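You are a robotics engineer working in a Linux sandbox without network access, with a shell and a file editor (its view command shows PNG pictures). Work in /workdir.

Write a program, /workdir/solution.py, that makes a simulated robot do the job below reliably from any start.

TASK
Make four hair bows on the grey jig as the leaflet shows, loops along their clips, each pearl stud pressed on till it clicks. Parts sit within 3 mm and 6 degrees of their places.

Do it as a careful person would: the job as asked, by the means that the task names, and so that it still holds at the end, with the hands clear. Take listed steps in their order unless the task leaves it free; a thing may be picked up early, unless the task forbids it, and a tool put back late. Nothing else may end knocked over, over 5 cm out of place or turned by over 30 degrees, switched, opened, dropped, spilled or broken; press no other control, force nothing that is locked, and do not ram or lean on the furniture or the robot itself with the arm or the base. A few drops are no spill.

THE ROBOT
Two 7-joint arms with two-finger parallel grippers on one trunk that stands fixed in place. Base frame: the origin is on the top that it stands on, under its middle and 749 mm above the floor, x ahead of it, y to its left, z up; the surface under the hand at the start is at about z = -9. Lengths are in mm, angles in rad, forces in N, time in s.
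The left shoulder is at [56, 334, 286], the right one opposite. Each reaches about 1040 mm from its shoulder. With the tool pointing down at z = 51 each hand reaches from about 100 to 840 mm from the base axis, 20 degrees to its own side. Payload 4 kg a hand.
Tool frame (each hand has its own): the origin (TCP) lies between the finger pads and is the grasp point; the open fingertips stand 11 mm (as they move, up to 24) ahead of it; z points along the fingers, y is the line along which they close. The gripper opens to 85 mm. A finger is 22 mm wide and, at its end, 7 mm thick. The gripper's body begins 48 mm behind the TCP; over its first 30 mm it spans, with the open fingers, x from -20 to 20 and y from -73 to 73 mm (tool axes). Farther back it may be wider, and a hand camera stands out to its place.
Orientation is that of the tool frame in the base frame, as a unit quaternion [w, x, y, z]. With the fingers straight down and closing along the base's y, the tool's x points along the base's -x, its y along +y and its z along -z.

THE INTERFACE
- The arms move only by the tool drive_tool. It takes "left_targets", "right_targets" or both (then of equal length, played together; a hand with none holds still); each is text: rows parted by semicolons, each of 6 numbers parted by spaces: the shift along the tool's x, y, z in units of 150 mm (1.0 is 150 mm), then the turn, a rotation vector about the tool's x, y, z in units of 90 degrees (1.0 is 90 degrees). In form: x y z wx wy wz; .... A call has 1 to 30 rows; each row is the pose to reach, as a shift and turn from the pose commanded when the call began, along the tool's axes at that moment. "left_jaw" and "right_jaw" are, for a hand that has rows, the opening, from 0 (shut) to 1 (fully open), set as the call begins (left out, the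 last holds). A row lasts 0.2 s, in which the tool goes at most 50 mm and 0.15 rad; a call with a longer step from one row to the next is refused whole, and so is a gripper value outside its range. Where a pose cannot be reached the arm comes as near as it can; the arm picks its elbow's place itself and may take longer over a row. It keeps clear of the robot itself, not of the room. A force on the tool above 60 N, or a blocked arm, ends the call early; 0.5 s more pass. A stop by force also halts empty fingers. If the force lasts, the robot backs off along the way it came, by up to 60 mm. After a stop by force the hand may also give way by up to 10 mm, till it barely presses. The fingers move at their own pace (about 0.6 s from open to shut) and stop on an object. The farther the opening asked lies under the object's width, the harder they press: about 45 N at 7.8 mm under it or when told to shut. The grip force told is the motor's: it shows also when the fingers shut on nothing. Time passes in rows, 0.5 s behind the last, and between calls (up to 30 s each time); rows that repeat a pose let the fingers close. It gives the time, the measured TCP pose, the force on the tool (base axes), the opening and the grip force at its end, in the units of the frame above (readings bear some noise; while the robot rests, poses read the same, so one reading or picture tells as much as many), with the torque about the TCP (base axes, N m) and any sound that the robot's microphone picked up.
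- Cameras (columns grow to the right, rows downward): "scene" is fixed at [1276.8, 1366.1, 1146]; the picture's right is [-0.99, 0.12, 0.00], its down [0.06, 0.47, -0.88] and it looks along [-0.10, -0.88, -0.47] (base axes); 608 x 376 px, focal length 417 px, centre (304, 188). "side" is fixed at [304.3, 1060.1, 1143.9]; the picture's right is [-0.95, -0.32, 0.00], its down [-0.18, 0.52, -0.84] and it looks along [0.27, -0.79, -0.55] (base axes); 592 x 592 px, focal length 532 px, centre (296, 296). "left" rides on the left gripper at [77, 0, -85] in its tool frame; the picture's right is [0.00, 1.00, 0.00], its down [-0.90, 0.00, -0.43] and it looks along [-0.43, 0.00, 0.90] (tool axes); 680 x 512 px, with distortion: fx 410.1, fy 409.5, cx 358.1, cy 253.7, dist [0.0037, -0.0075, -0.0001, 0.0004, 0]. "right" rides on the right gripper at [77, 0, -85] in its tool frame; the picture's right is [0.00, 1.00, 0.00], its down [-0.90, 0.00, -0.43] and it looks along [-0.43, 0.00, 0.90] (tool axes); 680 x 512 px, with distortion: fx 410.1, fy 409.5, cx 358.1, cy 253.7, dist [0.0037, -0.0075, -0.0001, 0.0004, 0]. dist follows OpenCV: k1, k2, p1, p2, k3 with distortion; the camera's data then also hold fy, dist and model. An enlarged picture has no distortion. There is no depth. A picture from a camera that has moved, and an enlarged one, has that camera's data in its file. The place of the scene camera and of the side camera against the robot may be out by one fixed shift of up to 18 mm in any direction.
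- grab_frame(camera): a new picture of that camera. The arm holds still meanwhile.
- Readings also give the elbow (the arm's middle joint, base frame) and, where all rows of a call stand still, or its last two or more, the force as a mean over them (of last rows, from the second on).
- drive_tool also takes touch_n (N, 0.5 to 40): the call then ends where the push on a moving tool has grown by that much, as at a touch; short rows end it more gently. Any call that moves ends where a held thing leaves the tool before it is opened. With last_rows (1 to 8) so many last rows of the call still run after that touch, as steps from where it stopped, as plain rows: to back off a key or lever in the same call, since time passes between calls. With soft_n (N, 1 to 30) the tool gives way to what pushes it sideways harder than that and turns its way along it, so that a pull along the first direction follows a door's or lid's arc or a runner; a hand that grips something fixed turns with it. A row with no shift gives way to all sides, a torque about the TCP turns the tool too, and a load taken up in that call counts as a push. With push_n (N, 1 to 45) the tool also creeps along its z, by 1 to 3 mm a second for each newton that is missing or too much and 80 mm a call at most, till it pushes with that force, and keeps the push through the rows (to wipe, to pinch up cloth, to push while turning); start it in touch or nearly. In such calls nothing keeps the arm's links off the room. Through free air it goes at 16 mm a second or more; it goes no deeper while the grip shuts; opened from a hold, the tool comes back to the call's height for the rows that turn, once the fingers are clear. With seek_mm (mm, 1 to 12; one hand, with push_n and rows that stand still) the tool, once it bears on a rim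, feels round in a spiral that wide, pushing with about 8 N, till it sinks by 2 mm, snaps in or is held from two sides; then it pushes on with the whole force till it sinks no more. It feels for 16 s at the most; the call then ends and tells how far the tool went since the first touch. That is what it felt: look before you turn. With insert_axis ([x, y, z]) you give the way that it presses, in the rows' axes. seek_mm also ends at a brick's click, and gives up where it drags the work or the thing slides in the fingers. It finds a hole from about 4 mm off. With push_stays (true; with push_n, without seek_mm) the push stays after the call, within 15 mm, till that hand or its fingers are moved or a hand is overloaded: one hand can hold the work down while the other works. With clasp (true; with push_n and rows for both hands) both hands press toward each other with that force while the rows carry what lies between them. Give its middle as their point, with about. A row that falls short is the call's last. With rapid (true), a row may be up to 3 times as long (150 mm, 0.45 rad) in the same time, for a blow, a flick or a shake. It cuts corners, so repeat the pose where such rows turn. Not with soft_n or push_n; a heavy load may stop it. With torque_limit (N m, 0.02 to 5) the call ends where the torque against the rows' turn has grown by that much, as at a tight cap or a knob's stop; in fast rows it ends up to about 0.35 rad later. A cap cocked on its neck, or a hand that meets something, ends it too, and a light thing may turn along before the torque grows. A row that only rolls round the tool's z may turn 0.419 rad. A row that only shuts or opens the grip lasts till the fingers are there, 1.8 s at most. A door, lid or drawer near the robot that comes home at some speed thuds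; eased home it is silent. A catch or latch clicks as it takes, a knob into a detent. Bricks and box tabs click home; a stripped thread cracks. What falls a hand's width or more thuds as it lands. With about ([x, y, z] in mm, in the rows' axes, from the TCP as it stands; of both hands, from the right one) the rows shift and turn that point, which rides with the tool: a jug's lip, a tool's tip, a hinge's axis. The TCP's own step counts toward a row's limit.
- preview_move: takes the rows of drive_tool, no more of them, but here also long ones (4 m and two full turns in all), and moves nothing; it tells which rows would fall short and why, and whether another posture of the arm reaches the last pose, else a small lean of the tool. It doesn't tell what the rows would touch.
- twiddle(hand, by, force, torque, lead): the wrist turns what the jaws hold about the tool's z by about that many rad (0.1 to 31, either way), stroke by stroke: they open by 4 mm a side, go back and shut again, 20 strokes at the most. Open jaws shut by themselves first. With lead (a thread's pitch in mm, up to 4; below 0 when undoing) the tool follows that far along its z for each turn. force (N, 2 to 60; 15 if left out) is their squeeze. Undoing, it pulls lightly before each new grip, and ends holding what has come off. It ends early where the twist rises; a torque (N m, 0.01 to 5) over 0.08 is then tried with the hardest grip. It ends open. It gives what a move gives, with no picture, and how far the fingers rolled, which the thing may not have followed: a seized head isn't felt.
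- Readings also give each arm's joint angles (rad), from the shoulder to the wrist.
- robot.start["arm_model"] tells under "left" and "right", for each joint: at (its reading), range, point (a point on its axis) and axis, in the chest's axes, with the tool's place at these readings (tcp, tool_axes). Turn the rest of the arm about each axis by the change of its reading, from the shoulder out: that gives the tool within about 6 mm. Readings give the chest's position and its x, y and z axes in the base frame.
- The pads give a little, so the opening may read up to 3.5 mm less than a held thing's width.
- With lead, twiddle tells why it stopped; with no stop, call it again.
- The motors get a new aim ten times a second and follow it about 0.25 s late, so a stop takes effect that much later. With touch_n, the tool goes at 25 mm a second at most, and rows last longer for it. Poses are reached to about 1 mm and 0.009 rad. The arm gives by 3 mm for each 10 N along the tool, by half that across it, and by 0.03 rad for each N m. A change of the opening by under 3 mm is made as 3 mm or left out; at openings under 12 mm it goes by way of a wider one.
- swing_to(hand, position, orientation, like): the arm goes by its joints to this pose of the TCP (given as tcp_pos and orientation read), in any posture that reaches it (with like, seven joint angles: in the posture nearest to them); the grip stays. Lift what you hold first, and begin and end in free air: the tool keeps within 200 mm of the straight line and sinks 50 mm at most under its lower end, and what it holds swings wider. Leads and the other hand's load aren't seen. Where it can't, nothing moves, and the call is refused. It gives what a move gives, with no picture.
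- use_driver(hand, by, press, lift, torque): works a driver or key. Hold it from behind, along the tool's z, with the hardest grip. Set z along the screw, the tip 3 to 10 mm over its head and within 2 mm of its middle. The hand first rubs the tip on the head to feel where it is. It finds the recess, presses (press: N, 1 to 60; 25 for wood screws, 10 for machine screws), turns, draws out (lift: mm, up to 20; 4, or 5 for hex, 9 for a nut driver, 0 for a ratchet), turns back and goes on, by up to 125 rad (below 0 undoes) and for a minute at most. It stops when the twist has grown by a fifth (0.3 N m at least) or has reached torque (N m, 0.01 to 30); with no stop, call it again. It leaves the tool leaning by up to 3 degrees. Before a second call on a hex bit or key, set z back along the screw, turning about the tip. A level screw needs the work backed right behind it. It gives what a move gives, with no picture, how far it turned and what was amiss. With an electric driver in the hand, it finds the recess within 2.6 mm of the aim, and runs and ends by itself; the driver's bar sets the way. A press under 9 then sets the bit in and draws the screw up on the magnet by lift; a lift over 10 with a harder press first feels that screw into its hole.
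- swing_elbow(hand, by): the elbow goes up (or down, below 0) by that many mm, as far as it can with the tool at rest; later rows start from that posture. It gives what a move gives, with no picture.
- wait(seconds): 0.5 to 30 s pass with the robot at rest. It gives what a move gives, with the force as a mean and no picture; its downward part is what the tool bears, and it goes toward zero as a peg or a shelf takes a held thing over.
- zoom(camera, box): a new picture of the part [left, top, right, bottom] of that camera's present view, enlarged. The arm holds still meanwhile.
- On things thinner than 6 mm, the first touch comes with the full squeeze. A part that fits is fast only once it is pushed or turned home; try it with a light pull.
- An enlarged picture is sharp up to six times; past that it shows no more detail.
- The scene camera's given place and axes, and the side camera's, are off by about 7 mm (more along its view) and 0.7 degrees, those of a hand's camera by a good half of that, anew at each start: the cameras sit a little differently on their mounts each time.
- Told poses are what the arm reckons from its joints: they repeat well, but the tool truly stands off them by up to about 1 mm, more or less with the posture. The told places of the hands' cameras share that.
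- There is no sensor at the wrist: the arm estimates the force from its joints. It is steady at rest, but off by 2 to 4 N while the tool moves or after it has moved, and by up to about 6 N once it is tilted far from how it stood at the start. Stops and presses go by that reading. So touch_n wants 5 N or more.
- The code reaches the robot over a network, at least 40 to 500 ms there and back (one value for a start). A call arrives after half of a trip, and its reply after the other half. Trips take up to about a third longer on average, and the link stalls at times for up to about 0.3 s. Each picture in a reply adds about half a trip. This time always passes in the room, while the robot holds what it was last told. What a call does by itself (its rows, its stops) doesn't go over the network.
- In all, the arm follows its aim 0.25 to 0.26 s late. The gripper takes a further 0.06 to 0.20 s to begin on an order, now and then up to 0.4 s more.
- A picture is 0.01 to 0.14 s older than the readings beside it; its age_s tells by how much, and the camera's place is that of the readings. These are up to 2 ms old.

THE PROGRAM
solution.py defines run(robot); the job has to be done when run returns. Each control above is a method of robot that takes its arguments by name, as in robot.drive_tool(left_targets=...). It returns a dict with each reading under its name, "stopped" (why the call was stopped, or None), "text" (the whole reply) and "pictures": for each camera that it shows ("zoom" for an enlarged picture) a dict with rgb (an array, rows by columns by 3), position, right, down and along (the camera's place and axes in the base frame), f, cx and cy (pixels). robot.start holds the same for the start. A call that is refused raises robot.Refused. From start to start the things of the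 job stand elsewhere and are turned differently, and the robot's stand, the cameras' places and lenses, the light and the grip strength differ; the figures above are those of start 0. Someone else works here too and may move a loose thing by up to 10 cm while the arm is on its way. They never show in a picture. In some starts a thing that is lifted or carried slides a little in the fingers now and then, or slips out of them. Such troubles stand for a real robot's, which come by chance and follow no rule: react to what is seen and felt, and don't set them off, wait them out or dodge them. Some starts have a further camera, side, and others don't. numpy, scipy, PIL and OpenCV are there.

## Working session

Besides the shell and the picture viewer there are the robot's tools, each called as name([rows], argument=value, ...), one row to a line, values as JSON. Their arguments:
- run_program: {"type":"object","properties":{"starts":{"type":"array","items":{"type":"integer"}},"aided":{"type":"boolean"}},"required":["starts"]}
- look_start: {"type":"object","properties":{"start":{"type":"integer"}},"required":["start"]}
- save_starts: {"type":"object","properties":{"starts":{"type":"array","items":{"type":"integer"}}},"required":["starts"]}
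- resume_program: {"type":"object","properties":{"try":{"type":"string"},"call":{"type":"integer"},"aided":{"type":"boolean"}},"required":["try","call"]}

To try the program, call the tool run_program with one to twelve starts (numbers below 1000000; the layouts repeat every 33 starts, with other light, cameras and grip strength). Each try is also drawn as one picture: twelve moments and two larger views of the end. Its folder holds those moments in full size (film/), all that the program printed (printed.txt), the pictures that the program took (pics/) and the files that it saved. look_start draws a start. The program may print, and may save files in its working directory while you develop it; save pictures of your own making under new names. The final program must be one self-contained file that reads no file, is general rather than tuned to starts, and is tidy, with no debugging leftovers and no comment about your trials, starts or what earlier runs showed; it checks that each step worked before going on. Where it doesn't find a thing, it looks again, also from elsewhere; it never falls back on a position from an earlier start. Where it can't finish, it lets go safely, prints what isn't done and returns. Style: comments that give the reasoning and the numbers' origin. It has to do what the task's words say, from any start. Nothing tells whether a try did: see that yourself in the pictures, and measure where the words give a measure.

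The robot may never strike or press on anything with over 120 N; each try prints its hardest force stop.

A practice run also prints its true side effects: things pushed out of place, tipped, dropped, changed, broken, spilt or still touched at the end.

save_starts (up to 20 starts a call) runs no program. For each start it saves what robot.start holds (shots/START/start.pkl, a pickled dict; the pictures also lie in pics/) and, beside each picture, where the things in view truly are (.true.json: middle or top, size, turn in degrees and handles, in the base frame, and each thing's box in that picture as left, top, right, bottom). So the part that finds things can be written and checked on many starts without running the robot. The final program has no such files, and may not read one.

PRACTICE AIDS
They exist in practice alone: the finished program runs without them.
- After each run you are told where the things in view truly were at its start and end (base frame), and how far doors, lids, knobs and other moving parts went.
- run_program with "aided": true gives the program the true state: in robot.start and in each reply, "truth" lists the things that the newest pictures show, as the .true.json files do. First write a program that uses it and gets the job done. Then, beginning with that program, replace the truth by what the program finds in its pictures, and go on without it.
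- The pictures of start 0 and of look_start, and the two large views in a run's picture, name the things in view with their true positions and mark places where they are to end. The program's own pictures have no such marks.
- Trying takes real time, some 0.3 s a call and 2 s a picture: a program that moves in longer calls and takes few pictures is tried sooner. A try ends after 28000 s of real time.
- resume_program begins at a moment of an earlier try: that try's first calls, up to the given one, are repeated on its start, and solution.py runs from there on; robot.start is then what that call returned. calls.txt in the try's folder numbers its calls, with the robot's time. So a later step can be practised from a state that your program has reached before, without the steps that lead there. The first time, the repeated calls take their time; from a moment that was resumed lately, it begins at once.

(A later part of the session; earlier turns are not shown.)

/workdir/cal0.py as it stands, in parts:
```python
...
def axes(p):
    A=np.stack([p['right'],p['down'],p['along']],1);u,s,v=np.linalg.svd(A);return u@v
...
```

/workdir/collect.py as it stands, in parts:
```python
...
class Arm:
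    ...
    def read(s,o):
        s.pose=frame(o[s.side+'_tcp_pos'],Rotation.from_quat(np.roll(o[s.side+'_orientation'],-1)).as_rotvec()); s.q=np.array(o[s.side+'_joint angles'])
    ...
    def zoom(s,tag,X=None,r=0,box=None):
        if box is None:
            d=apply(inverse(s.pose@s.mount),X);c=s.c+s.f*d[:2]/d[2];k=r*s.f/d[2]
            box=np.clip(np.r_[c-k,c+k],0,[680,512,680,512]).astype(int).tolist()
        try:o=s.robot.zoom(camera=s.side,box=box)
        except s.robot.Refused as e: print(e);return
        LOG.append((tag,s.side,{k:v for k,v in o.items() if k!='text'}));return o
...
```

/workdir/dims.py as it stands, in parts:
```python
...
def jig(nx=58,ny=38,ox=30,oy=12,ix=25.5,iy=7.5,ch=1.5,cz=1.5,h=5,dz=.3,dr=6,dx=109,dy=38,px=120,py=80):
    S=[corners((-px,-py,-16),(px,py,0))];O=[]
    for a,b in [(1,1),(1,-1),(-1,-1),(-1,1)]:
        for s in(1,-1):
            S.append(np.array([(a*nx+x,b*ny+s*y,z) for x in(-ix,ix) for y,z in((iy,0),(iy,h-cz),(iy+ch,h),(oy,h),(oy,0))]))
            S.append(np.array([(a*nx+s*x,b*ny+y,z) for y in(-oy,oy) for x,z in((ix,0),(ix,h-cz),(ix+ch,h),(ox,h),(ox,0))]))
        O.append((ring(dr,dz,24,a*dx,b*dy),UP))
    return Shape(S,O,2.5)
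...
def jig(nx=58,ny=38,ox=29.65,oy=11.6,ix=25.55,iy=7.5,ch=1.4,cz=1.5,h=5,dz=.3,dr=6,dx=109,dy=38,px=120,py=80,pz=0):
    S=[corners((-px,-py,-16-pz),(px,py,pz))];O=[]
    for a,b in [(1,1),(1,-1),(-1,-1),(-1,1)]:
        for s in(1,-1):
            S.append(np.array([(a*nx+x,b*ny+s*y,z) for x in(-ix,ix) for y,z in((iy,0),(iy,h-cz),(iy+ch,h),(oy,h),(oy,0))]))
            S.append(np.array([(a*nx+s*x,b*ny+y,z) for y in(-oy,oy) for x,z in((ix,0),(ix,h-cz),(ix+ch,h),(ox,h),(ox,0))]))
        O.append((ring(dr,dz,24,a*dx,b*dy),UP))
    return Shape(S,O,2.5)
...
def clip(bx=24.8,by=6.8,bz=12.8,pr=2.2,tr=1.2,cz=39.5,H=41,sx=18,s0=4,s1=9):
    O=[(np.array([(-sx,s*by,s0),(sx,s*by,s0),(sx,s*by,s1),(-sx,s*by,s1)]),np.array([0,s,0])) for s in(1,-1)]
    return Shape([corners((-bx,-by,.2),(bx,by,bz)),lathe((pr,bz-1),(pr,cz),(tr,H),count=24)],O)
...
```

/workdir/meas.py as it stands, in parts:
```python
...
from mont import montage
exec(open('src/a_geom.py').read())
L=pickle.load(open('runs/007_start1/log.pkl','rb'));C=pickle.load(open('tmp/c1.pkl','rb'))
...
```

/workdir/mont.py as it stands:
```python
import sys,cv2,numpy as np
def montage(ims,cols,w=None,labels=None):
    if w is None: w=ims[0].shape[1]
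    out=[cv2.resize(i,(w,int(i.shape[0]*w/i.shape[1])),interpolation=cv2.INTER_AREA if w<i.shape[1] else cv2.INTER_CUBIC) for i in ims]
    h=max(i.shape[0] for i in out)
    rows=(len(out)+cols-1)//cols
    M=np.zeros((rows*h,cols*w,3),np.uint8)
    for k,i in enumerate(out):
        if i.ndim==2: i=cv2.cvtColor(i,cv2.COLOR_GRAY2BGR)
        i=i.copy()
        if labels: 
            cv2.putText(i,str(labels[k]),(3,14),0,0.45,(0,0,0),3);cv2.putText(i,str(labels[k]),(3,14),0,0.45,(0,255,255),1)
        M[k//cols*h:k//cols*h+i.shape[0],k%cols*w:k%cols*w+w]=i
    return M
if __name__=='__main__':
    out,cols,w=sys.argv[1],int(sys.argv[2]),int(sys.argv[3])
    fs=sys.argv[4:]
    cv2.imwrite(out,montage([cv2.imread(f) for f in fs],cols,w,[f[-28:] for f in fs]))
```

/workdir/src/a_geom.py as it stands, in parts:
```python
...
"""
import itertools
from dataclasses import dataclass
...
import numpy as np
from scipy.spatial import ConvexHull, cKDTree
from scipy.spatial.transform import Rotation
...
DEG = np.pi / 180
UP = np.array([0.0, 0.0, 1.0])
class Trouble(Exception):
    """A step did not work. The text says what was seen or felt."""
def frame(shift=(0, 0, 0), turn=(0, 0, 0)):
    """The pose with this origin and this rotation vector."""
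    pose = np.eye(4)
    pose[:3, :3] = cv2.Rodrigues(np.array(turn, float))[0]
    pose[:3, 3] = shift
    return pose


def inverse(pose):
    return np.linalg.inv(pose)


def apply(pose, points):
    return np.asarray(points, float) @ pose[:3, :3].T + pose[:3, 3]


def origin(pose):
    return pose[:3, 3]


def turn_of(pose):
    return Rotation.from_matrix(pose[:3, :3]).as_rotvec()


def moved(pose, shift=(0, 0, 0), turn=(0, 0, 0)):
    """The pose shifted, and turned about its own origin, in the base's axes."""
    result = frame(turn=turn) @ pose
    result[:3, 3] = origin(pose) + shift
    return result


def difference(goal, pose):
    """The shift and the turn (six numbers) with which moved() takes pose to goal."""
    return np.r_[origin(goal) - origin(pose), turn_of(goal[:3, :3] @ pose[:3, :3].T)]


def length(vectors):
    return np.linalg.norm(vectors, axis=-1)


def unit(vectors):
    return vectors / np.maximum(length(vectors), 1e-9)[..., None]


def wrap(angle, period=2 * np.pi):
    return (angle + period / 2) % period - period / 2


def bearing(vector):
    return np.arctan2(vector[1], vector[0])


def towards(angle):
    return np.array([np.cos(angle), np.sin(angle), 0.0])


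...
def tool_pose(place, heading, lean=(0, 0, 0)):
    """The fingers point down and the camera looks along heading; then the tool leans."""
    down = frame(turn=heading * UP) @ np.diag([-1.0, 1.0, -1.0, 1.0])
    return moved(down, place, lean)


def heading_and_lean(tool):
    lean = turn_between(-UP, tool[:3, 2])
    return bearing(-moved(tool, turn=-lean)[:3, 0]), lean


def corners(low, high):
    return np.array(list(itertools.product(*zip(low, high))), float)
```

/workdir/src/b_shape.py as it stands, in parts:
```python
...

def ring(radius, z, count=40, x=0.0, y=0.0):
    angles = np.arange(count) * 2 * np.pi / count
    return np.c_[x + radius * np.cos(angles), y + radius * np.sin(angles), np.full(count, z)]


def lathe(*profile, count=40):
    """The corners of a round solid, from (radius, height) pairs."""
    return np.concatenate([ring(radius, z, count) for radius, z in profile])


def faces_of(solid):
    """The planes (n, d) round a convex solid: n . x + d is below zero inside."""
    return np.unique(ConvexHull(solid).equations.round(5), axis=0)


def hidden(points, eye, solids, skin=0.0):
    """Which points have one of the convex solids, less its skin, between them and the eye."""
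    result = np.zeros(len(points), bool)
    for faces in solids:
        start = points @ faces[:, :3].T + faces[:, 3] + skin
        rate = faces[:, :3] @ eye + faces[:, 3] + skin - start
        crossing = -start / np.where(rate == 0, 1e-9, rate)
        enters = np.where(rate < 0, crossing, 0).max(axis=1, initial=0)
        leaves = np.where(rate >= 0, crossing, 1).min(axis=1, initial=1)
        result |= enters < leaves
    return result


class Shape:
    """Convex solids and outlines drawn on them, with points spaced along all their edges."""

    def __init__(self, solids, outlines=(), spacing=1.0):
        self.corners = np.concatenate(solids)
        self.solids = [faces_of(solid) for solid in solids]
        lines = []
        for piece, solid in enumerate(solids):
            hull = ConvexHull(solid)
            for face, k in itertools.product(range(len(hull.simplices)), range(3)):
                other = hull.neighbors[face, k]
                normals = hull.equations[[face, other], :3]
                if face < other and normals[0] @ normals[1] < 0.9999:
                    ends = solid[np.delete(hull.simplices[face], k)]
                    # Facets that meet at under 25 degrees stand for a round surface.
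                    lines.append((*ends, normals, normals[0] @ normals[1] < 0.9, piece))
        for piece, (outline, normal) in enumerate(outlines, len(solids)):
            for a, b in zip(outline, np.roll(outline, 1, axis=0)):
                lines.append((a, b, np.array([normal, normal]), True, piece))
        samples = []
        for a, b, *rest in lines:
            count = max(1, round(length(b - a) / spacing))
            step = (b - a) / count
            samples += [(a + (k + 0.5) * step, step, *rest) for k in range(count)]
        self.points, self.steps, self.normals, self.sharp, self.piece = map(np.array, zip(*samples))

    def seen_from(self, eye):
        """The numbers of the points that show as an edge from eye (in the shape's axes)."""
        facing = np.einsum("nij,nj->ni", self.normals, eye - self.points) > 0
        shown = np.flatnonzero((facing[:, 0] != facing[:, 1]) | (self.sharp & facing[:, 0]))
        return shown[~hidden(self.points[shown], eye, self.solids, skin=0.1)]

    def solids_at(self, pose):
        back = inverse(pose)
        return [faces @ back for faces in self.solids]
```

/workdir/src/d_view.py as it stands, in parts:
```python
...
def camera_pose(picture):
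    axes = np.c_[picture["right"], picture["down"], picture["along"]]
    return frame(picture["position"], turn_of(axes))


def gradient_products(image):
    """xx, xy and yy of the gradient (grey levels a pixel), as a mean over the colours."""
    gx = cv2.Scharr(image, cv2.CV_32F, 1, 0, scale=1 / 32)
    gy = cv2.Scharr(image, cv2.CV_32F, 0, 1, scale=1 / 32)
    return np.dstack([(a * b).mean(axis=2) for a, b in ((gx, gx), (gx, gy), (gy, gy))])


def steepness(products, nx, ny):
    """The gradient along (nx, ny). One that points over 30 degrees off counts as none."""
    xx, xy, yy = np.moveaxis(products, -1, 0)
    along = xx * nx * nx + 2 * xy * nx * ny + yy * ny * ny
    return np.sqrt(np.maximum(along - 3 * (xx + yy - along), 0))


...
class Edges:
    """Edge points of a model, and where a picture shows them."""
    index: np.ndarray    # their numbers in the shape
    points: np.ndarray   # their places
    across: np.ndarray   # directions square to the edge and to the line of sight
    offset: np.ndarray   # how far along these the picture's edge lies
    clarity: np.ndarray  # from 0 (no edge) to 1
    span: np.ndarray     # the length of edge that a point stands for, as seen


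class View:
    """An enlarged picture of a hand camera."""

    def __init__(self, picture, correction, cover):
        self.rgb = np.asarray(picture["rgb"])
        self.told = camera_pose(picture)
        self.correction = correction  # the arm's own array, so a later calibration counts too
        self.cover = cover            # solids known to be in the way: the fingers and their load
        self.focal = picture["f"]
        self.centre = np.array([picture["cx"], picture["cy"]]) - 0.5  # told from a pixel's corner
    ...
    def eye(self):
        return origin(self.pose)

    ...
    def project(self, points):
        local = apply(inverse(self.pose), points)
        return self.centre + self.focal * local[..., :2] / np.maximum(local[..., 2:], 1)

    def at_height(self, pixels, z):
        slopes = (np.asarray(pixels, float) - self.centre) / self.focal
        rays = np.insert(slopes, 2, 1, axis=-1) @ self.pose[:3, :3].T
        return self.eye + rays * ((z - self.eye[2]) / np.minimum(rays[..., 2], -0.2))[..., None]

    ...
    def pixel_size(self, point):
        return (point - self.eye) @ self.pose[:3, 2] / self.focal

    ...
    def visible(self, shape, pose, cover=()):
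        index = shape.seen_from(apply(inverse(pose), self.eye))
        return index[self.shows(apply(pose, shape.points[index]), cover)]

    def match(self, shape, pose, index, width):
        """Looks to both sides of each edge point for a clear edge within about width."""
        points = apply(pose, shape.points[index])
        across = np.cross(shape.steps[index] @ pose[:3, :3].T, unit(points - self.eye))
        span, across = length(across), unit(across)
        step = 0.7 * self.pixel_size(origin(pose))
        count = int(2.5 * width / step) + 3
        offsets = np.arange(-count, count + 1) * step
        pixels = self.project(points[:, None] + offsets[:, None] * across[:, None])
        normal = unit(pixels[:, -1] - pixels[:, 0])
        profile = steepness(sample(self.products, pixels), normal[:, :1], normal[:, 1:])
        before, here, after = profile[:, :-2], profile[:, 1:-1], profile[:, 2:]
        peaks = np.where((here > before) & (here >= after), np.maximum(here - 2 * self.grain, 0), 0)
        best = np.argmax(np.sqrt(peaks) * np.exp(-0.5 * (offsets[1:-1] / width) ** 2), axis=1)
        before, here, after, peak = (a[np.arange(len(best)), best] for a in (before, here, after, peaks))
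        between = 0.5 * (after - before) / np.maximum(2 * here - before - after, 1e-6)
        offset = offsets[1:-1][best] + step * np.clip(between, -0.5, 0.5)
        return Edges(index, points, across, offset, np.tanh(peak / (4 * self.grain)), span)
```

View /workdir/tmp/m.png

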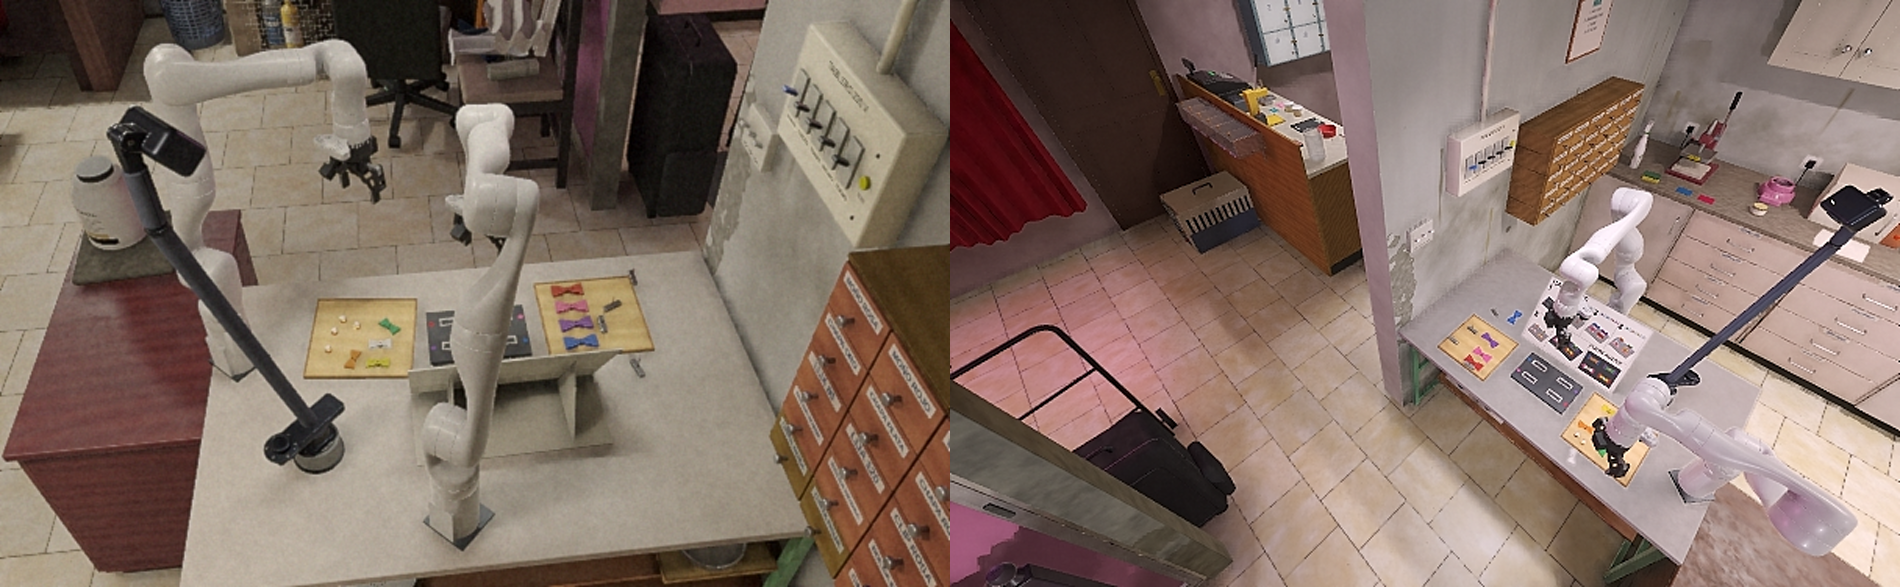

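```bash
cd /workdir && mkdir -p old && cp -r src old/src && sed -i "s#src/{f}#old/src/{f}#" dims.py && python3 - <<'E'
s=open('src/b_shape.py').read()
s=s.replace('''def ring(radius, z, count=40, x=0.0, y=0.0):
    angles = np.arange(count) * 2 * np.pi / count
    return np.c_[x + radius * np.cos(angles), y + radius * np.sin(angles), np.full(count, z)]
''','''def oblong(x, y, z):
    return np.array([(x, y, z), (-x, y, z), (-x, -y, z), (x, -y, z)], float)


def block(x, y, bottom, top):
    return np.r_[oblong(x, y, bottom), oblong(x, y, top)]


def ring(radius, z, count=40):
    angles = np.arange(count) * 2 * np.pi / count
    return np.c_[radius * np.cos(angles), radius * np.sin(angles), np.full(count, z)]
''')
s=s.replace('''    """Convex solids and outlines drawn on them, with points spaced along all their edges."""

    def __init__(self, solids, outlines=(), spacing=1.0):
        self.corners = np.concatenate(solids)
''','''    """Convex solids and outlines drawn on them, with points spaced along all their edges.

    An outline shows from the side where it runs anticlockwise. vague tells for each
    solid and outline how far its edges may seem to lie from where they are.
    """

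    def __init__(self, solids, outlines=(), spacing=1.0, vague=0.0):
        self.corners = np.concatenate(solids)
        self.middle = (self.corners.min(axis=0) + self.corners.max(axis=0)) / 2
        self.radius = length(self.corners - self.middle).max()
        self.surface = np.concatenate([surface_of(solid, 2 * spacing) for solid in solids])
''')
s=s.replace('''        for piece, (outline, normal) in enumerate(outlines, len(solids)):
''','''        for piece, outline in enumerate(outlines, len(solids)):
            normal = unit(np.cross(outline[1] - outline[0], outline[2] - outline[1]))
''')
s=s.replace('''map(np.array, zip(*samples))
''','''map(np.array, zip(*samples))
        self.vague = np.broadcast_to(vague, len(solids) + len(outlines))[self.piece]
''')
s=s.replace('''def hidden(''','''def surface_of(solid, spacing):
    """Points all over a convex solid, about spacing apart."""
    points = [solid]
    for a, b, c in solid[ConvexHull(solid).simplices]:
        u, v = np.meshgrid(*(np.linspace(0, 1, int(2 * length(end - a) / spacing) + 2) for end in (b, c)))
        points.append((a + u[..., None] * (b - a) + v[..., None] * (c - a))[u + v <= 1])
    points = np.concatenate(points)
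    return points[np.unique(np.floor(points / [spacing, spacing, 1.0]), axis=0, return_index=True)[1]]


def hidden(''')
open('src/b_shape.py','w').write(s)
s=open('src/a_geom.py').read()
s=s[:s.index('def corners(')]
open('src/a_geom.py','w').write(s)
E
cat > src/c_things.py <<'E'
# ----------------------------------------------------------------------------
# The things of the job. Sizes are measured from enlarged pictures of them.
# ----------------------------------------------------------------------------

SIDES = np.array([(1, 1, 0), (1, -1, 0), (-1, -1, 0), (-1, 1, 0)])
NESTS = SIDES * [58, 38, 0]            # from the middle of the jig's upper face
DOTS = SIDES * [109, 38, 0] + UP / 2   # the coloured dot beside each nest
JIG_HEIGHT = 16.0
NEST_HEIGHT = 5.0
BOARD_FLOOR = 8.0
POST_HEIGHT = 41.0
SHEET = frame(4 * UP, (60 * DEG, 0, 0))   # the leaflet's sheet on its stand
DRAWING = SHEET @ frame((126.1, 63.8, 0)) @ np.diag([0.572, 0.572, 0, 1])  # its view from above


def jig_shape():
    """A plate with four nests. Each has four walls with a chamfer on the inside."""
    section = [(0, 0), (0, 3.5), (1.4, NEST_HEIGHT), (4.1, NEST_HEIGHT), (4.1, 0)]
    side = np.array([(x, 7.5 + out, z) for x in (-25.55, 25.55) for out, z in section])
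    end = np.array([(25.55 + out, y, z) for y in (-11.6, 11.6) for out, z in section])
    walls = [wall * [s, s, 1] + nest for nest in NESTS for wall in (side, end) for s in (1, -1)]
    return Shape([block(119.6, 79.7, 0.5 - JIG_HEIGHT, -0.5), *walls],
                 [ring(6, 0, 24) + dot for dot in DOTS], spacing=2.5)


def board_shape():
    rims = [apply(frame(turn=k * 90 * DEG * UP), block(125, 2.5, 0, 12) + (0, 122.5, 0)) for k in range(4)]
    return Shape([block(123, 123, 1, BOARD_FLOOR), *rims], spacing=2.5, vague=0.9)


def leaflet_shape():
    """The sheet, and all the room behind it that its struts and foot take."""
    sheet = apply(SHEET, oblong(210, 150, 0) + (0, 150, 0))
    return Shape([np.r_[sheet, block(210, 1, 0, 5) + (0, 192, 0)]],
                 [apply(DRAWING, oblong(120, 80, 0))], spacing=5.0)


def clip_shape():
    """The steel body mirrors the room in its rounded edges, so they are vague. The post is not."""
    post = lathe((2.25, 12), (2.25, 39.5), (2.08, 40), (1.15, POST_HEIGHT), count=24)
    slot = apply(frame((0, -6.7, 6), (90 * DEG, 0, 0)), oblong(18, 1.85, 0))
    return Shape([post, block(24.6, 6.7, 1, 12.5)], [slot, slot * [-1, -1, 1]], vague=(0, 0.9, 0.9, 0.9))


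def loop_shape(end, half_width, half_height):
    """A hub with a hole, and two wings that widen towards their round ends."""
    angles = np.linspace(0.1, 1.47, 8)
    x = np.r_[np.linspace(5, end - 5.2, 6, endpoint=False), end - 5.2 + 5.2 * np.sin(angles)]
    inward = (end - x) / (end - 5)
    y = half_width - (half_width - 6) * inward ** 1.7
    z = (half_height - (half_height - 4.7) * inward ** 3) * np.r_[np.ones(6), np.cos(angles)]
    wing = np.concatenate([np.c_[x, a * y, 5.1 + b * z] for a in (1, -1) for b in (1, -1)])
    return Shape([lathe((7.5, 0), (7.5, 10.4)), wing, wing * [-1, 1, 1]], [ring(2.75, 10.4, 24)],
                 vague=(0, 0.5, 0.5, 0))


def stud_shape():
    angles = np.arange(0, 81, 10) * DEG
    pearl = lathe(*zip(6.55 * np.cos(angles), 9.8 + 6.55 * np.sin(angles)), count=32)
    return Shape([lathe((8, 0), (8, 9.6), (6.5, 10.6)), pearl])


@dataclass(eq=False)
class Kind:
    """A sort of thing. The z axis of a part is the post's, and its origin is at its bottom."""
    name: str
    shape: Shape
    period: float = np.pi   # the turn about z after which it looks the same; 0 if it is round
    width: float = 0.0      # of what is gripped: the post, the hub or the stud's cup
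    grip: tuple = ()        # the fingertips stay over the first height and pinch at the second
    seat: float = 0.0       # its height over the nest's floor in a finished bow
    tumbles: tuple = ()     # turns about x that leave it lying on another face


@dataclass(eq=False)
class Thing:
    kind: Kind
    pose: np.ndarray
    colour: np.ndarray = None

    @property
    def middle(self):
        return apply(self.pose, self.kind.shape.middle)

    @property
    def solids(self):
        return self.kind.shape.solids_at(self.pose)


JIG = Kind("jig", jig_shape())
BOARD = Kind("board", board_shape(), np.pi / 2)
LEAFLET = Kind("leaflet", leaflet_shape(), 2 * np.pi)
CLIP = Kind("clip", clip_shape(), width=4.5, grip=(16, 31), tumbles=(90 * DEG,))
LARGE = Kind("large loop", loop_shape(40.7, 18.25, 5.4), width=15, grip=(1.8, 7), seat=12.7)
SMALL = Kind("small loop", loop_shape(27.6, 12.6, 5.0), width=15, grip=(1.8, 7), seat=23.1)
STUD = Kind("stud", stud_shape(), 0, width=16, grip=(1.8, 7), seat=33.5, tumbles=(90 * DEG,))
STEPS = (CLIP, LARGE, SMALL, STUD)   # steps 2 to 5 of the leaflet


E
python3 - <<'E'
s=open('/workdir/src/d_view.py').read()
s=s.replace('''    span: np.ndarray     # the length of edge that a point stands for, as seen
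''','''    span: np.ndarray     # the length of edge that a point stands for, as seen
    width: np.ndarray    # how far off its edge was expected

    @property
    def weight(self):
        """For least squares. An edge much farther off than expected is some other thing's."""
        return np.sqrt(self.clarity * self.span) / self.width / (1 + (self.offset / (0.6 * self.width)) ** 2)

    def rates(self, centre):
        """How the points move across as they are shifted, and turned about centre."""
        return np.c_[self.across, np.cross(self.points - centre, self.across)]
''')
s=s.replace('''        step = 0.7 * self.pixel_size(origin(pose))
        count = int(2.5 * width / step) + 3
''','''        pixel = self.pixel_size(points.mean(axis=0))
        width = np.maximum(max(width, pixel), shape.vague[index])
        step = 0.7 * pixel
        count = int(2.5 * width.max() / step) + 3
''')
s=s.replace("(offsets[1:-1] / width) ** 2","(offsets[1:-1] / width[:, None]) ** 2").replace("self.grain)), span)","self.grain)), span, width)")
s=s.rstrip()+'''

    def edge_maps(self, cell):
        """For each of eight directions, where an edge is within about cell / 2 pixels.

        Gives the maps and their scale. Soft shadows drop out with the mean nearby, and
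        print and other clutter by their edges in the crossing direction.
        """
        scale = min(1.0, 3 / cell)
        image = cv2.resize(self.rgb.astype(np.float32), None, fx=scale, fy=scale, interpolation=cv2.INTER_AREA)
        products = gradient_products(cv2.GaussianBlur(image, (0, 0), 0.7))
        maps = []
        for angle in np.arange(8) * np.pi / 8:
            steep = steepness(products, float(np.cos(angle)), float(np.sin(angle)))
            sharp = np.maximum(steep - cv2.blur(steep, (9, 9)) - 2 * self.grain, 0)
            maps.append(cv2.dilate(np.tanh(sharp / 4), np.ones((int(cell * scale) | 1,) * 2)))
        return [cv2.blur(maps[k] - 0.4 * maps[k - 4], (3, 3)) for k in range(8)], scale

    def search(self, shape, poses, reach, step, axes=np.eye(3), cover=None):
        """Shifts each pose all over the plane of the first two axes, up to reach.

        Yields (score, pose) for the places where the picture has the shape's edges, the
        best first. With cover, only those edges count that it leaves in sight.
        """
        maps, scale = self.edge_maps(step / self.pixel_size(origin(poses[0])))
        count = int(reach / step)
        camera = np.c_[np.eye(3, 2) * self.focal * scale, np.r_[(self.centre + 0.5) * scale - 0.5, 1]]
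        camera = camera @ inverse(self.pose)[:3]
        strides = axes[:, :2] * step
        scores = np.zeros((len(poses), 2 * count + 1, 2 * count + 1), np.float32)
        for score, pose in zip(scores, poses):
            index = shape.seen_from(apply(inverse(pose), self.eye)) if cover is None \\
                else self.visible(shape, pose, cover)
            if len(index) < 10:
                continue
            points = apply(pose, shape.points[index])
            runs = self.project(points + shape.steps[index] @ pose[:3, :3].T) - self.project(points)
            along = np.cumsum(length(runs))
            for k in np.searchsorted(along, np.linspace(0, along[-1], 64, endpoint=False)):
                # A point that moves in a plane crosses the picture by a homography.
                warp = camera @ np.r_[np.c_[strides, points[k] - count * strides.sum(axis=1)], [UP]]
                edges = maps[round(bearing(runs[k]) * 8 / np.pi + 4) % 8]
                score += cv2.warpPerspective(edges, warp, score.shape, flags=cv2.WARP_INVERSE_MAP) / 64
        best, which = scores.max(axis=0), scores.argmax(axis=0)
        while best.max() > 0:
            _, score, _, (i, j) = cv2.minMaxLoc(best)
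            yield score, moved(poses[which[j, i]], strides @ (i - count, j - count))
            cv2.circle(best, (i, j), 5, 0, -1)


def matches(shape, pose, views, width, cover=()):
    for view in views:
        index = view.visible(shape, pose, cover)
        if len(index):
            yield view, view.match(shape, pose, index, width)


def least_squares(equations, expected, spread, axes=None):
    """Solves weighted (rates, offsets, weights) together with what is known beforehand."""
    prior = np.diag(1 / np.array(spread, float))
    if axes is not None:
        prior = prior @ np.kron(np.eye(2), axes.T)
    rows = [prior] + [rates * weight[:, None] for rates, _, weight in equations]
    sides = [prior @ expected] + [offset * weight for _, offset, weight in equations]
    return np.linalg.lstsq(np.concatenate(rows), np.concatenate(sides), rcond=None)[0]


def fit(shape, guess, views, spread, width, cover=(), axes=None):
    """The pose near guess at which the shape's edges lie on those of the pictures.

    spread tells how far the guess may be off in its three shifts and turns (in the given
    axes, or the base's). Edges are sought within width at first, and then ever closer.
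    """
    pose = guess
    for near in np.geomspace(width, 0.25, 10):
        equations = [(edges.rates(origin(pose)), edges.offset, edges.weight / 2)
                     for _, edges in matches(shape, pose, views, near, cover)]
        change = least_squares(equations, difference(guess, pose), spread, axes)
        pose = moved(pose, change[:3], change[3:])
    return pose


def agreement(shape, pose, views, cover=(), piece=None):
    """The share of the shape's visible edges (or of one piece's) that the pictures bear out."""
    found, total = 0.0, 0.0
    for _, edges in matches(shape, pose, views, 0.5, cover):
        span = edges.span if piece is None else edges.span * (shape.piece[edges.index] == piece)
        found += span @ (edges.clarity * np.exp(-(edges.offset / edges.width) ** 2))
        total += span.sum()
    return found / max(total, 8.0)   # less edge than this, in mm, proves little


def calibrate(jig, views, correction):
    """Fits the camera's seat on its mount and its focal length (into correction), and the jig."""
    guess, errors = jig.pose, np.zeros(7)
    # The jig lies flat. The camera is said to be off by some 4 mm and 0.4 degrees.
    spread = [9, 9, 9, 0.002, 0.002, 0.1, 4, 4, 4, 0.01, 0.01, 0.01, 0.01]
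    for near in np.geomspace(9, 0.25, 24):
        equations = []
        for view, edges in matches(JIG.shape, jig.pose, views, near):
            points, across = apply(inverse(view.pose), edges.points), edges.across @ view.pose[:3, :3]
            own = np.c_[across, np.cross(points, across), across[:, 2] * points[:, 2]]
            equations.append((np.c_[edges.rates(origin(jig.pose)), -own], edges.offset, edges.weight * near))
        change = least_squares(equations, np.r_[difference(guess, jig.pose), -errors], spread)
        jig.pose = moved(jig.pose, change[:3], change[3:6])
        errors += change[6:]
        correction[:] = frame(errors[:3], errors[3:6]) @ np.diag([1, 1, 1 + errors[6], 1])


'''
open('/workdir/src/d_view.py','w').write(s)
E
cat > src/e_arm.py <<'E'
# ----------------------------------------------------------------------------
# The arm
# ----------------------------------------------------------------------------

OPEN = 85.0
PAD = 11.0   # half a finger's width


def fingertip(opening):
    """How far the tips stand ahead of the TCP: the fingers swing on links of 57 mm."""
    return 24.3 - 57.15 + np.sqrt(57.15 ** 2 - (opening / 2 - 5) ** 2)


def finger_boxes(opening):
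    """Opposite corners of one finger's pad, bracket and knuckle, in the tool's axes."""
    y, z = opening / 2, fingertip(opening)
    return np.array([[(-PAD, y, z - 38), (PAD, y + 7.5, z)],
                     [(-7, y + 7, z - 40), (7, y + 13.5, z - 6)],
                     [(-19, y, z - 75), (19, y + 33, z - 39)]])


def hand_boxes(opening, margin):
    """Boxes round the hand, with margin beside the fingers and 10 mm round the rest."""
    fingers = finger_boxes(opening) + [[(-margin, 0, 0), (margin, margin, 0)]]
    fingers[:, 0, 1] = -fingers[:, 1, 1]
    rest = np.array([[(-20, -75, -100), (20, 75, fingertip(opening) - 62)],   # links
                     [(-45, -45, -310), (45, 45, -95)],                       # wrist
                     [(-55, -20, -128), (99, 20, -85)],                       # plug and camera
                     [(35, -46, -170), (80, 46, -138)]])                      # the arm's own camera
    return np.r_[fingers, rest + [[[-10], [10]]]]


def box_corners(box):
    return np.array(list(itertools.product(*box.T)))


class Arm:
    """One arm with its hand and camera. Every move is reckoned from the last reading."""

    def __init__(self, robot, side):
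        self.robot, self.side = robot, side
        self.sounds = []
        self.note(robot.start)
        self.jaw = self.opening
        model = robot.start["arm_model"][side]
        joints = np.r_[model["point"], [model["tcp"]]] + robot.start["chest position"]
        self.shoulder = np.r_[joints[0, :2], joints[1, 2]]
        self.links = length(np.diff(joints[1::2], axis=0))   # upper arm, forearm, hand
        self.mirror = np.sign(model["axis"][0][2])           # the arms' rolls count opposite ways
        self.limits = np.array(model["range"], float)
        self.limits[[3, 5], 0] = 0.35, 0.1   # a straight elbow or wrist steers badly
        picture = robot.start["pictures"][side]
        self.mount = inverse(self.pose) @ camera_pose(picture)
        self.focal, self.centre = picture["f"], np.array([picture["cx"], picture["cy"]])
        self.size = np.array(np.shape(picture["rgb"])[1::-1])
        self.correction = np.eye(4)

    def note(self, reply):
        turn = Rotation.from_quat(np.roll(reply[self.side + "_orientation"], -1))
        self.pose = frame(reply[self.side + "_tcp_pos"], turn.as_rotvec())
        self.joints = np.array(reply[self.side + "_joint angles"])
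        self.opening = reply[self.side + "_opening"]
        self.force = np.array(reply[self.side + "_force"])
        self.sounds += [line for line in reply["text"].splitlines() if line.startswith("heard")]

    def posture(self, tool):
        """The joint angles for a pose with the elbow straight up, and the places of the joints."""
        upper, fore, hand = self.links
        wrist = origin(tool) - hand * tool[:3, 2]
        out = wrist - self.shoulder
        bend = np.arccos(np.clip((out @ out - upper ** 2 - fore ** 2) / (2 * upper * fore), -1, 1))
        dip = np.arccos(unit(out)[2]) - np.arctan2(fore * np.sin(bend), upper + fore * np.cos(bend))
        forearm = Rotation.from_euler("ZY", [bearing(out), dip + bend]).as_matrix()
        roll, pitch, twist = Rotation.from_matrix(forearm.T @ tool[:3, :3]).as_euler("ZYZ")
        angles = np.array([bearing(out), dip, 0, bend, -roll, pitch, wrap(np.pi - twist)])
        angles[::2] *= self.mirror
        elbow = self.shoulder + upper * (np.sin(dip) * towards(bearing(out)) + np.cos(dip) * UP)
        return angles, np.array([self.shoulder, elbow, wrist])

    def rows(self, poses):
        steps = [inverse(self.pose) @ pose for pose in poses]
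        numbers = [np.r_[origin(step) / 150, turn_of(step) / (90 * DEG)] for step in steps]
        return {self.side + "_targets": "; ".join(" ".join(f"{n:.5f}" for n in row) for row in numbers)}

    def can_follow(self, poses):
        """Asks the robot, which also knows where it would meet itself."""
        picked = poses[::-(len(poses) // 30 + 1)][::-1]
        return "fall short" not in self.robot.preview_move(**self.rows(picked))["text"]

    def follow(self, poses, **options):
        """Drives through the poses, a row each. Gives why it stopped early, or None."""
        for first in range(0, len(poses), 30):
            reply = self.robot.drive_tool(**self.rows(poses[first:first + 30]), **options)
            self.note(reply)
            if reply["stopped"]:
                return reply["stopped"]
        return None

    def swing(self, tool):
        """Goes to the pose by the joints, and ends with the elbow straight up."""
        quaternion = np.roll(Rotation.from_matrix(tool[:3, :3]).as_quat(), 1)
        self.note(self.robot.swing_to(hand=self.side, position=origin(tool).tolist(),
                                      orientation=quaternion.tolist(), like=self.posture(tool)[0].tolist()))

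    def set_jaw(self, opening):
        """Four still rows outlast the fingers' delay (up to 0.6 s) and their stroke."""
        if abs(opening - self.jaw) > 0.5:
            self.jaw = opening
            self.follow([self.pose] * 4, **{self.side + "_jaw": float(np.clip(opening / OPEN, 0, 1))})

    def settle(self, goal, within):
        """The arm stops up to 1 mm off, but tells so: it is nudged till it reads right."""
        for _ in range(6):
            off = difference(goal, self.pose)
            if length(off[:2]) < within and abs(off[2]) < 0.7 and length(off[3:]) < 0.012:
                return
            self.follow([moved(self.pose, 0.8 * off[:3], 0.8 * off[3:])])

    def feel(self, shift, step=4.0):
        """Moves straight and slowly, and stops at a touch of 7 N, clear of the reading's drift."""
        count = int(length(shift) / step) + 1
        return self.follow([moved(self.pose, shift * k / count) for k in range(1, count + 1)], touch_n=7)

    def picture(self, point, radius, cover=()):
        """An enlarged picture of all within radius of the point."""
        local = apply(inverse(self.pose @ self.mount @ self.correction), point)
        scale = self.focal / max(local[2], 1)
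        half = np.clip(radius * scale, self.size[1] / 12, self.size / 2)   # sharp up to six times
        middle = np.clip(self.centre + scale * local[:2], half, self.size - half)
        box = np.r_[middle - half, middle + half].round().astype(int).tolist()
        picture = self.robot.zoom(camera=self.side, box=box)["pictures"]["zoom"]
        self.pose = camera_pose(picture) @ inverse(self.mount)
        fingers = [faces_of(apply(self.pose, box_corners(box) * [1, side, 1]))
                   for box in finger_boxes(self.opening) + [[[-0.7], [0.7]]] for side in (1, -1)]
        return View(picture, self.correction, [*fingers, *cover])


E
cat > src/f_pilot.py <<'E'
# ----------------------------------------------------------------------------
# Moving among the things
# ----------------------------------------------------------------------------

FLYING_HEIGHT = 78.0   # over the table: 12 mm more than a finished bow on the jig


class Pilot:
    """Takes the hand from place to place, clear of all things that are known."""

    def __init__(self, arm):
        self.arm = arm
        self.things = []
        self.table = -9.0   # as the task tells it, till the jig is measured
        self.load = None    # the part in the fingers, with its pose in the tool's frame

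    def obstacles(self, but=()):
        return np.concatenate([np.empty((0, 3))] + [apply(thing.pose, thing.kind.shape.surface)
                                                    for thing in self.things if thing not in but])

    def boxes(self, margin):
        boxes = hand_boxes(max(self.arm.opening, self.arm.jaw), margin)
        if self.load:
            load = apply(self.load.pose, self.load.kind.shape.corners)
            boxes = np.r_[boxes, [[load.min(axis=0) - (margin, margin, 0), load.max(axis=0) + (margin, margin, 0)]]]
        return boxes

    def lowest(self, tool):
        points = [box_corners(box) for box in hand_boxes(self.arm.opening, 0)]
        if self.load:
            points.append(apply(self.load.pose, self.load.kind.shape.corners))
        return apply(tool, np.concatenate(points))[:, 2].min()

    def lifted(self, tool, height=FLYING_HEIGHT):
        return moved(tool, UP * max(0, self.table + height - self.lowest(tool)))

    def allows(self, tool, boxes, obstacles, ease):
        """Whether the joints stay ease from their limits, and arm and hand touch nothing."""
        angles, joints = self.arm.posture(tool)
        if (angles < self.arm.limits[:, 0] + ease).any() or (angles > self.arm.limits[:, 1] - ease).any():
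            return False
        links = np.linspace(joints[:-1], joints[1:], 12).reshape(-1, 3)
        tall = obstacles[obstacles[:, 2] > links[:, 2].min() - 65]
        if (length(tall[:, None] - links) < 65).any():   # the links are about 46 mm in radius
            return False
        local = apply(inverse(tool), obstacles)
        local = local[((local > boxes[:, 0].min(axis=0)) & (local < boxes[:, 1].max(axis=0))).all(axis=1)]
        return not ((local[:, None] > boxes[:, 0]) & (local[:, None] < boxes[:, 1])).all(axis=2).any()

    def flights(self, goal):
        """Ways to the goal at flying height: the straight one, then curved ones and high ones."""
        start = self.lifted(self.arm.pose)
        (heading, lean), (last_heading, last_lean) = heading_and_lean(start), heading_and_lean(goal)
        shift, short = origin(goal) - origin(start), wrap(last_heading - heading)
        aside = towards(bearing(shift) + 90 * DEG)
        for bulge in [k * aside for k in (0, 70, -70, 150, -150)] + [k * UP for k in (120, 280)]:
            for turn in (short, short - np.copysign(2 * np.pi, short)):
                # A row may go 50 mm and 0.15 rad.
                count = int(max((length(shift) + np.pi * length(bulge)) / 40,
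                                (abs(turn) + length(last_lean - lean)) / 0.13)) + 1
                yield [self.lifted(tool_pose(origin(start) + f * shift + np.sin(np.pi * f) * bulge,
                                             heading + f * turn, lean + f * (last_lean - lean)))
                       for f in np.arange(1, count + 1) / count]

    def fly(self, goal):
        """Rises and goes to the goal, or over it at flying height. False if there is no way."""
        arm, goal = self.arm, self.lifted(goal)
        boxes, obstacles = self.boxes(4), self.obstacles()
        if not self.allows(goal, boxes, obstacles, 0.15):
            return False
        self.glide(self.lifted(arm.pose))
        for flight in self.flights(goal):
            if not all(self.allows(tool, boxes, obstacles, 0.05) for tool in flight):
                continue
            # Rows that turn the hand let the elbow stray from where the plans have it.
            if abs(arm.joints[2]) > 0.5 or not arm.can_follow(flight):
                if abs(arm.joints[2]) > 0.15:
                    with contextlib.suppress(arm.robot.Refused):
                        arm.swing(self.lifted(arm.pose, FLYING_HEIGHT + 15))
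                if not arm.can_follow(flight):
                    continue
            self.drive(flight)
            return True
        return False

    def glide(self, goal):
        """A straight move through free air."""
        way = difference(goal, self.arm.pose)
        size = max(length(way[:3]) / 25, length(way[3:]) / 0.1)
        if size > 0.08:
            shares = np.linspace(0, 1, int(size) + 2)[1:]
            self.drive([moved(self.arm.pose, f * way[:3], f * way[3:]) for f in shares])

    def drive(self, poses):
        """The last row comes twice, so that the arm is at rest for a picture."""
        stopped = self.arm.follow(poses + poses[-1:])
        if stopped or length(origin(poses[-1]) - origin(self.arm.pose)) > 12:
            raise Trouble(stopped or "the arm fell short")

    def look(self, point, tool, distance, radius, aside=0.0):
        """A picture of the point, with the hand turned as nearly like tool as it can be."""
        heading, lean = heading_and_lean(tool)
        outward = towards(bearing(point - self.arm.shoulder) - 90 * DEG)
        # The point is put above the picture's middle, where the fingers are not in the way.
        spot = apply(self.arm.mount, unit(np.array([0, -0.2, 1])) * distance) - (0, aside, 0)
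        changes = itertools.product((0, 25, -25, 50, -50, 90, -90, 180), (0, 7, 14, 21, 28, 36, -7, -14, -21))
        for turn, more in sorted(changes, key=lambda change: abs(change[0]) + 3 * abs(change[1])):
            tool = tool_pose(point, heading + turn * DEG, lean + more * DEG * outward) @ frame(-spot)
            if self.fly(tool):
                return self.arm.picture(point, radius)
        raise Trouble(f"the camera can't be brought to look at {point.round()}")


E
sed -i 's/^import itertools/import contextlib\nimport itertools/; s/from scipy.spatial import ConvexHull, cKDTree/from scipy.optimize import linear_sum_assignment\nfrom scipy.spatial import ConvexHull/' src/a_geom.py
cat > dev.py <<'E'
import glob,pickle,sys,time
for _f in sorted(glob.glob('/workdir/src/*.py')): exec(compile(open(_f).read(),_f,'exec'))
from mont import montage
np.set_printoptions(precision=2,suppress=True,linewidth=170)
def draw(v,shape,pose,im=None,cover=(),r=8):
    im=v.rgb[...,::-1].copy() if im is None else im
    for _,e in matches(shape,pose,[v],.5,cover):
        for p,o,c,w in zip(v.project(e.points),e.offset,e.clarity,e.width):
            cv2.circle(im,tuple(np.round(p*8).astype(int).tolist()),r,(0,255,0) if c>.4 and abs(o)<.7*w else (0,0,255),-1,cv2.LINE_AA,3)
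    return im
E
cat > t1.py <<'E'
import time;t0=time.time()
from dev import *
print('load',time.time()-t0,[(k.name,len(k.shape.points),len(k.shape.surface)) for k in (JIG,BOARD,LEAFLET,*STEPS)])
L=pickle.load(open('runs/007_start1/log.pkl','rb'));C=np.eye(4)
V=lambda tag:[View(o['pictures']['zoom'],C,[]) for t,s,o in L if t==tag and s=='right']
for i in range(20):
    s=pickle.load(open(f'shots/{i}/start.pkl','rb'));v=View(s['pictures']['right'],np.eye(4),[]);t0=time.time()
    X=v.at_height([340,220],7);g=v.search(JIG.shape,[frame(X,UP*a*DEG) for a in range(0,180,3)],300,6)
    r=[next(g) for k in range(3)];p=fit(JIG.shape,r[0][1],[v],[9,9,12,.01,.01,.1],6)
    print(i,[round(a,2) for a,b in r],origin(p),round(bearing(p[:,0])/DEG),round(agreement(JIG.shape,p,[v]),2),round(time.time()-t0,2))
j=Thing(JIG,frame((445,-40,15),UP*137*DEG));calibrate(j,V('cal'),C);print(j.pose,C,[agreement(JIG.shape,j.pose,[v]) for v in V('cal')])
ims=[]
for v in V('leaf'):
    g=v.search(LEAFLET.shape,[frame((350,-100,-6),UP*a*DEG) for a in range(0,360,3)],250,8)
    r=[next(g) for k in range(3)];p=fit(LEAFLET.shape,r[0][1],[v],[9,9,5,.01,.01,.1],8);print([round(a,2) for a,b in r],origin(p),agreement(LEAFLET.shape,p,[v]));ims.append(draw(v,LEAFLET.shape,p))
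p=frame((711,-217,-6),UP*135*DEG);p=fit(BOARD.shape,p,V('rim'),[20,20,1,.001,.001,.2],15);print(p)
ims+=[draw(v,BOARD.shape,p) for v in V('rim')[::3]]
cv2.imwrite('tmp/m.png',montage(ims,2,800))
E
python3 t1.py
```

```text
load 0.729992151260376 [('jig', 2144, 5934), ('board', 2508, 10250), ('leaflet', 814, 12033), ('clip', 1272, 1408), ('large loop', 2572, 2879), ('small loop', 1992, 1701), ('stud', 1144, 609)]
0 [0.83, 0.4, 0.4] [449.13 -49.63   8.68] 137 0.72 0.55
1 [0.77, 0.46, 0.43] [439.2  -44.79  12.59] 136 0.72 0.54
2 [0.73, 0.41, 0.41] [452.82 -24.3   18.5 ] 139 0.66 0.54
3 [0.88, 0.46, 0.43] [466.46 -61.4    4.79] 134 0.65 0.55
4 [0.81, 0.45, 0.44] [441.87 -86.02  18.36] 141 0.72 0.54
5 [0.84, 0.5, 0.48] [475.74  10.83   9.48] 40 0.66 0.55
6 [0.84, 0.46, 0.4] [428.58 -47.66   9.48] 140 0.71 0.54
7 [0.81, 0.44, 0.41] [439.27 -59.62   7.89] 134 0.7 0.54
8 [0.81, 0.4, 0.39] [464.28 -58.25   8.21] 135 0.71 0.57
9 [0.82, 0.45, 0.42] [493.26 -30.68  15.44] 140 0.61 0.57
10 [0.79, 0.46, 0.43] [430.69 -66.5   14.36] 140 0.71 0.56
11 [0.75, 0.48, 0.46] [438.55 -17.1    8.93] 132 0.71 0.58
12 [0.75, 0.42, 0.4] [ 423.98 -102.89   12.75] 128 0.73 0.56
13 [0.8, 0.47, 0.42] [453.   -78.72   6.92] 132 0.73 0.54
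14 [0.82, 0.43, 0.42] [438.44 -13.12   3.45] 34 0.72 0.54
15 [0.86, 0.45, 0.42] [499.19  33.68   3.09] 41 0.71 0.54
16 [0.85, 0.47, 0.44] [505.6   30.9   10.21] 39 0.64 0.55
17 [0.72, 0.44, 0.43] [431.69 -36.6    9.99] 138 0.71 0.54
18 [0.9, 0.48, 0.45] [474.35 -57.24  11.08] 135 0.7 0.58
19 [0.77, 0.42, 0.4] [416.7   81.92  16.04] 37 0.74 0.6
[[ -0.72  -0.69  -0.   440.93]
 [  0.69  -0.72  -0.   -42.12]
 [  0.    -0.     1.     9.76]
 [  0.     0.     0.     1.  ]] [[ 1.    0.    0.01  1.32]
 [-0.    1.   -0.    1.21]
 [-0.01  0.    1.    0.71]
 [ 0.    0.    0.    1.  ]] [np.float64(0.7702870131643004), np.float64(0.6988740453947693), np.float64(0.6993156244381136), np.float64(0.6441639428059804), np.float64(0.6016983244929008), np.float64(0.6991240592314447)]
[0.81, 0.79, 0.77] [ 317.85 -149.37   -5.54] 0.8543107744517819
[0.81, 0.53, 0.49] [ 318.   -149.16   -5.37] 0.8727662045219724
[[  -0.7    -0.72   -0.    693.39]
 [   0.72   -0.7    -0.   -217.57]
 [  -0.     -0.      1.     -5.92]
 [   0.      0.      0.      1.  ]]
```

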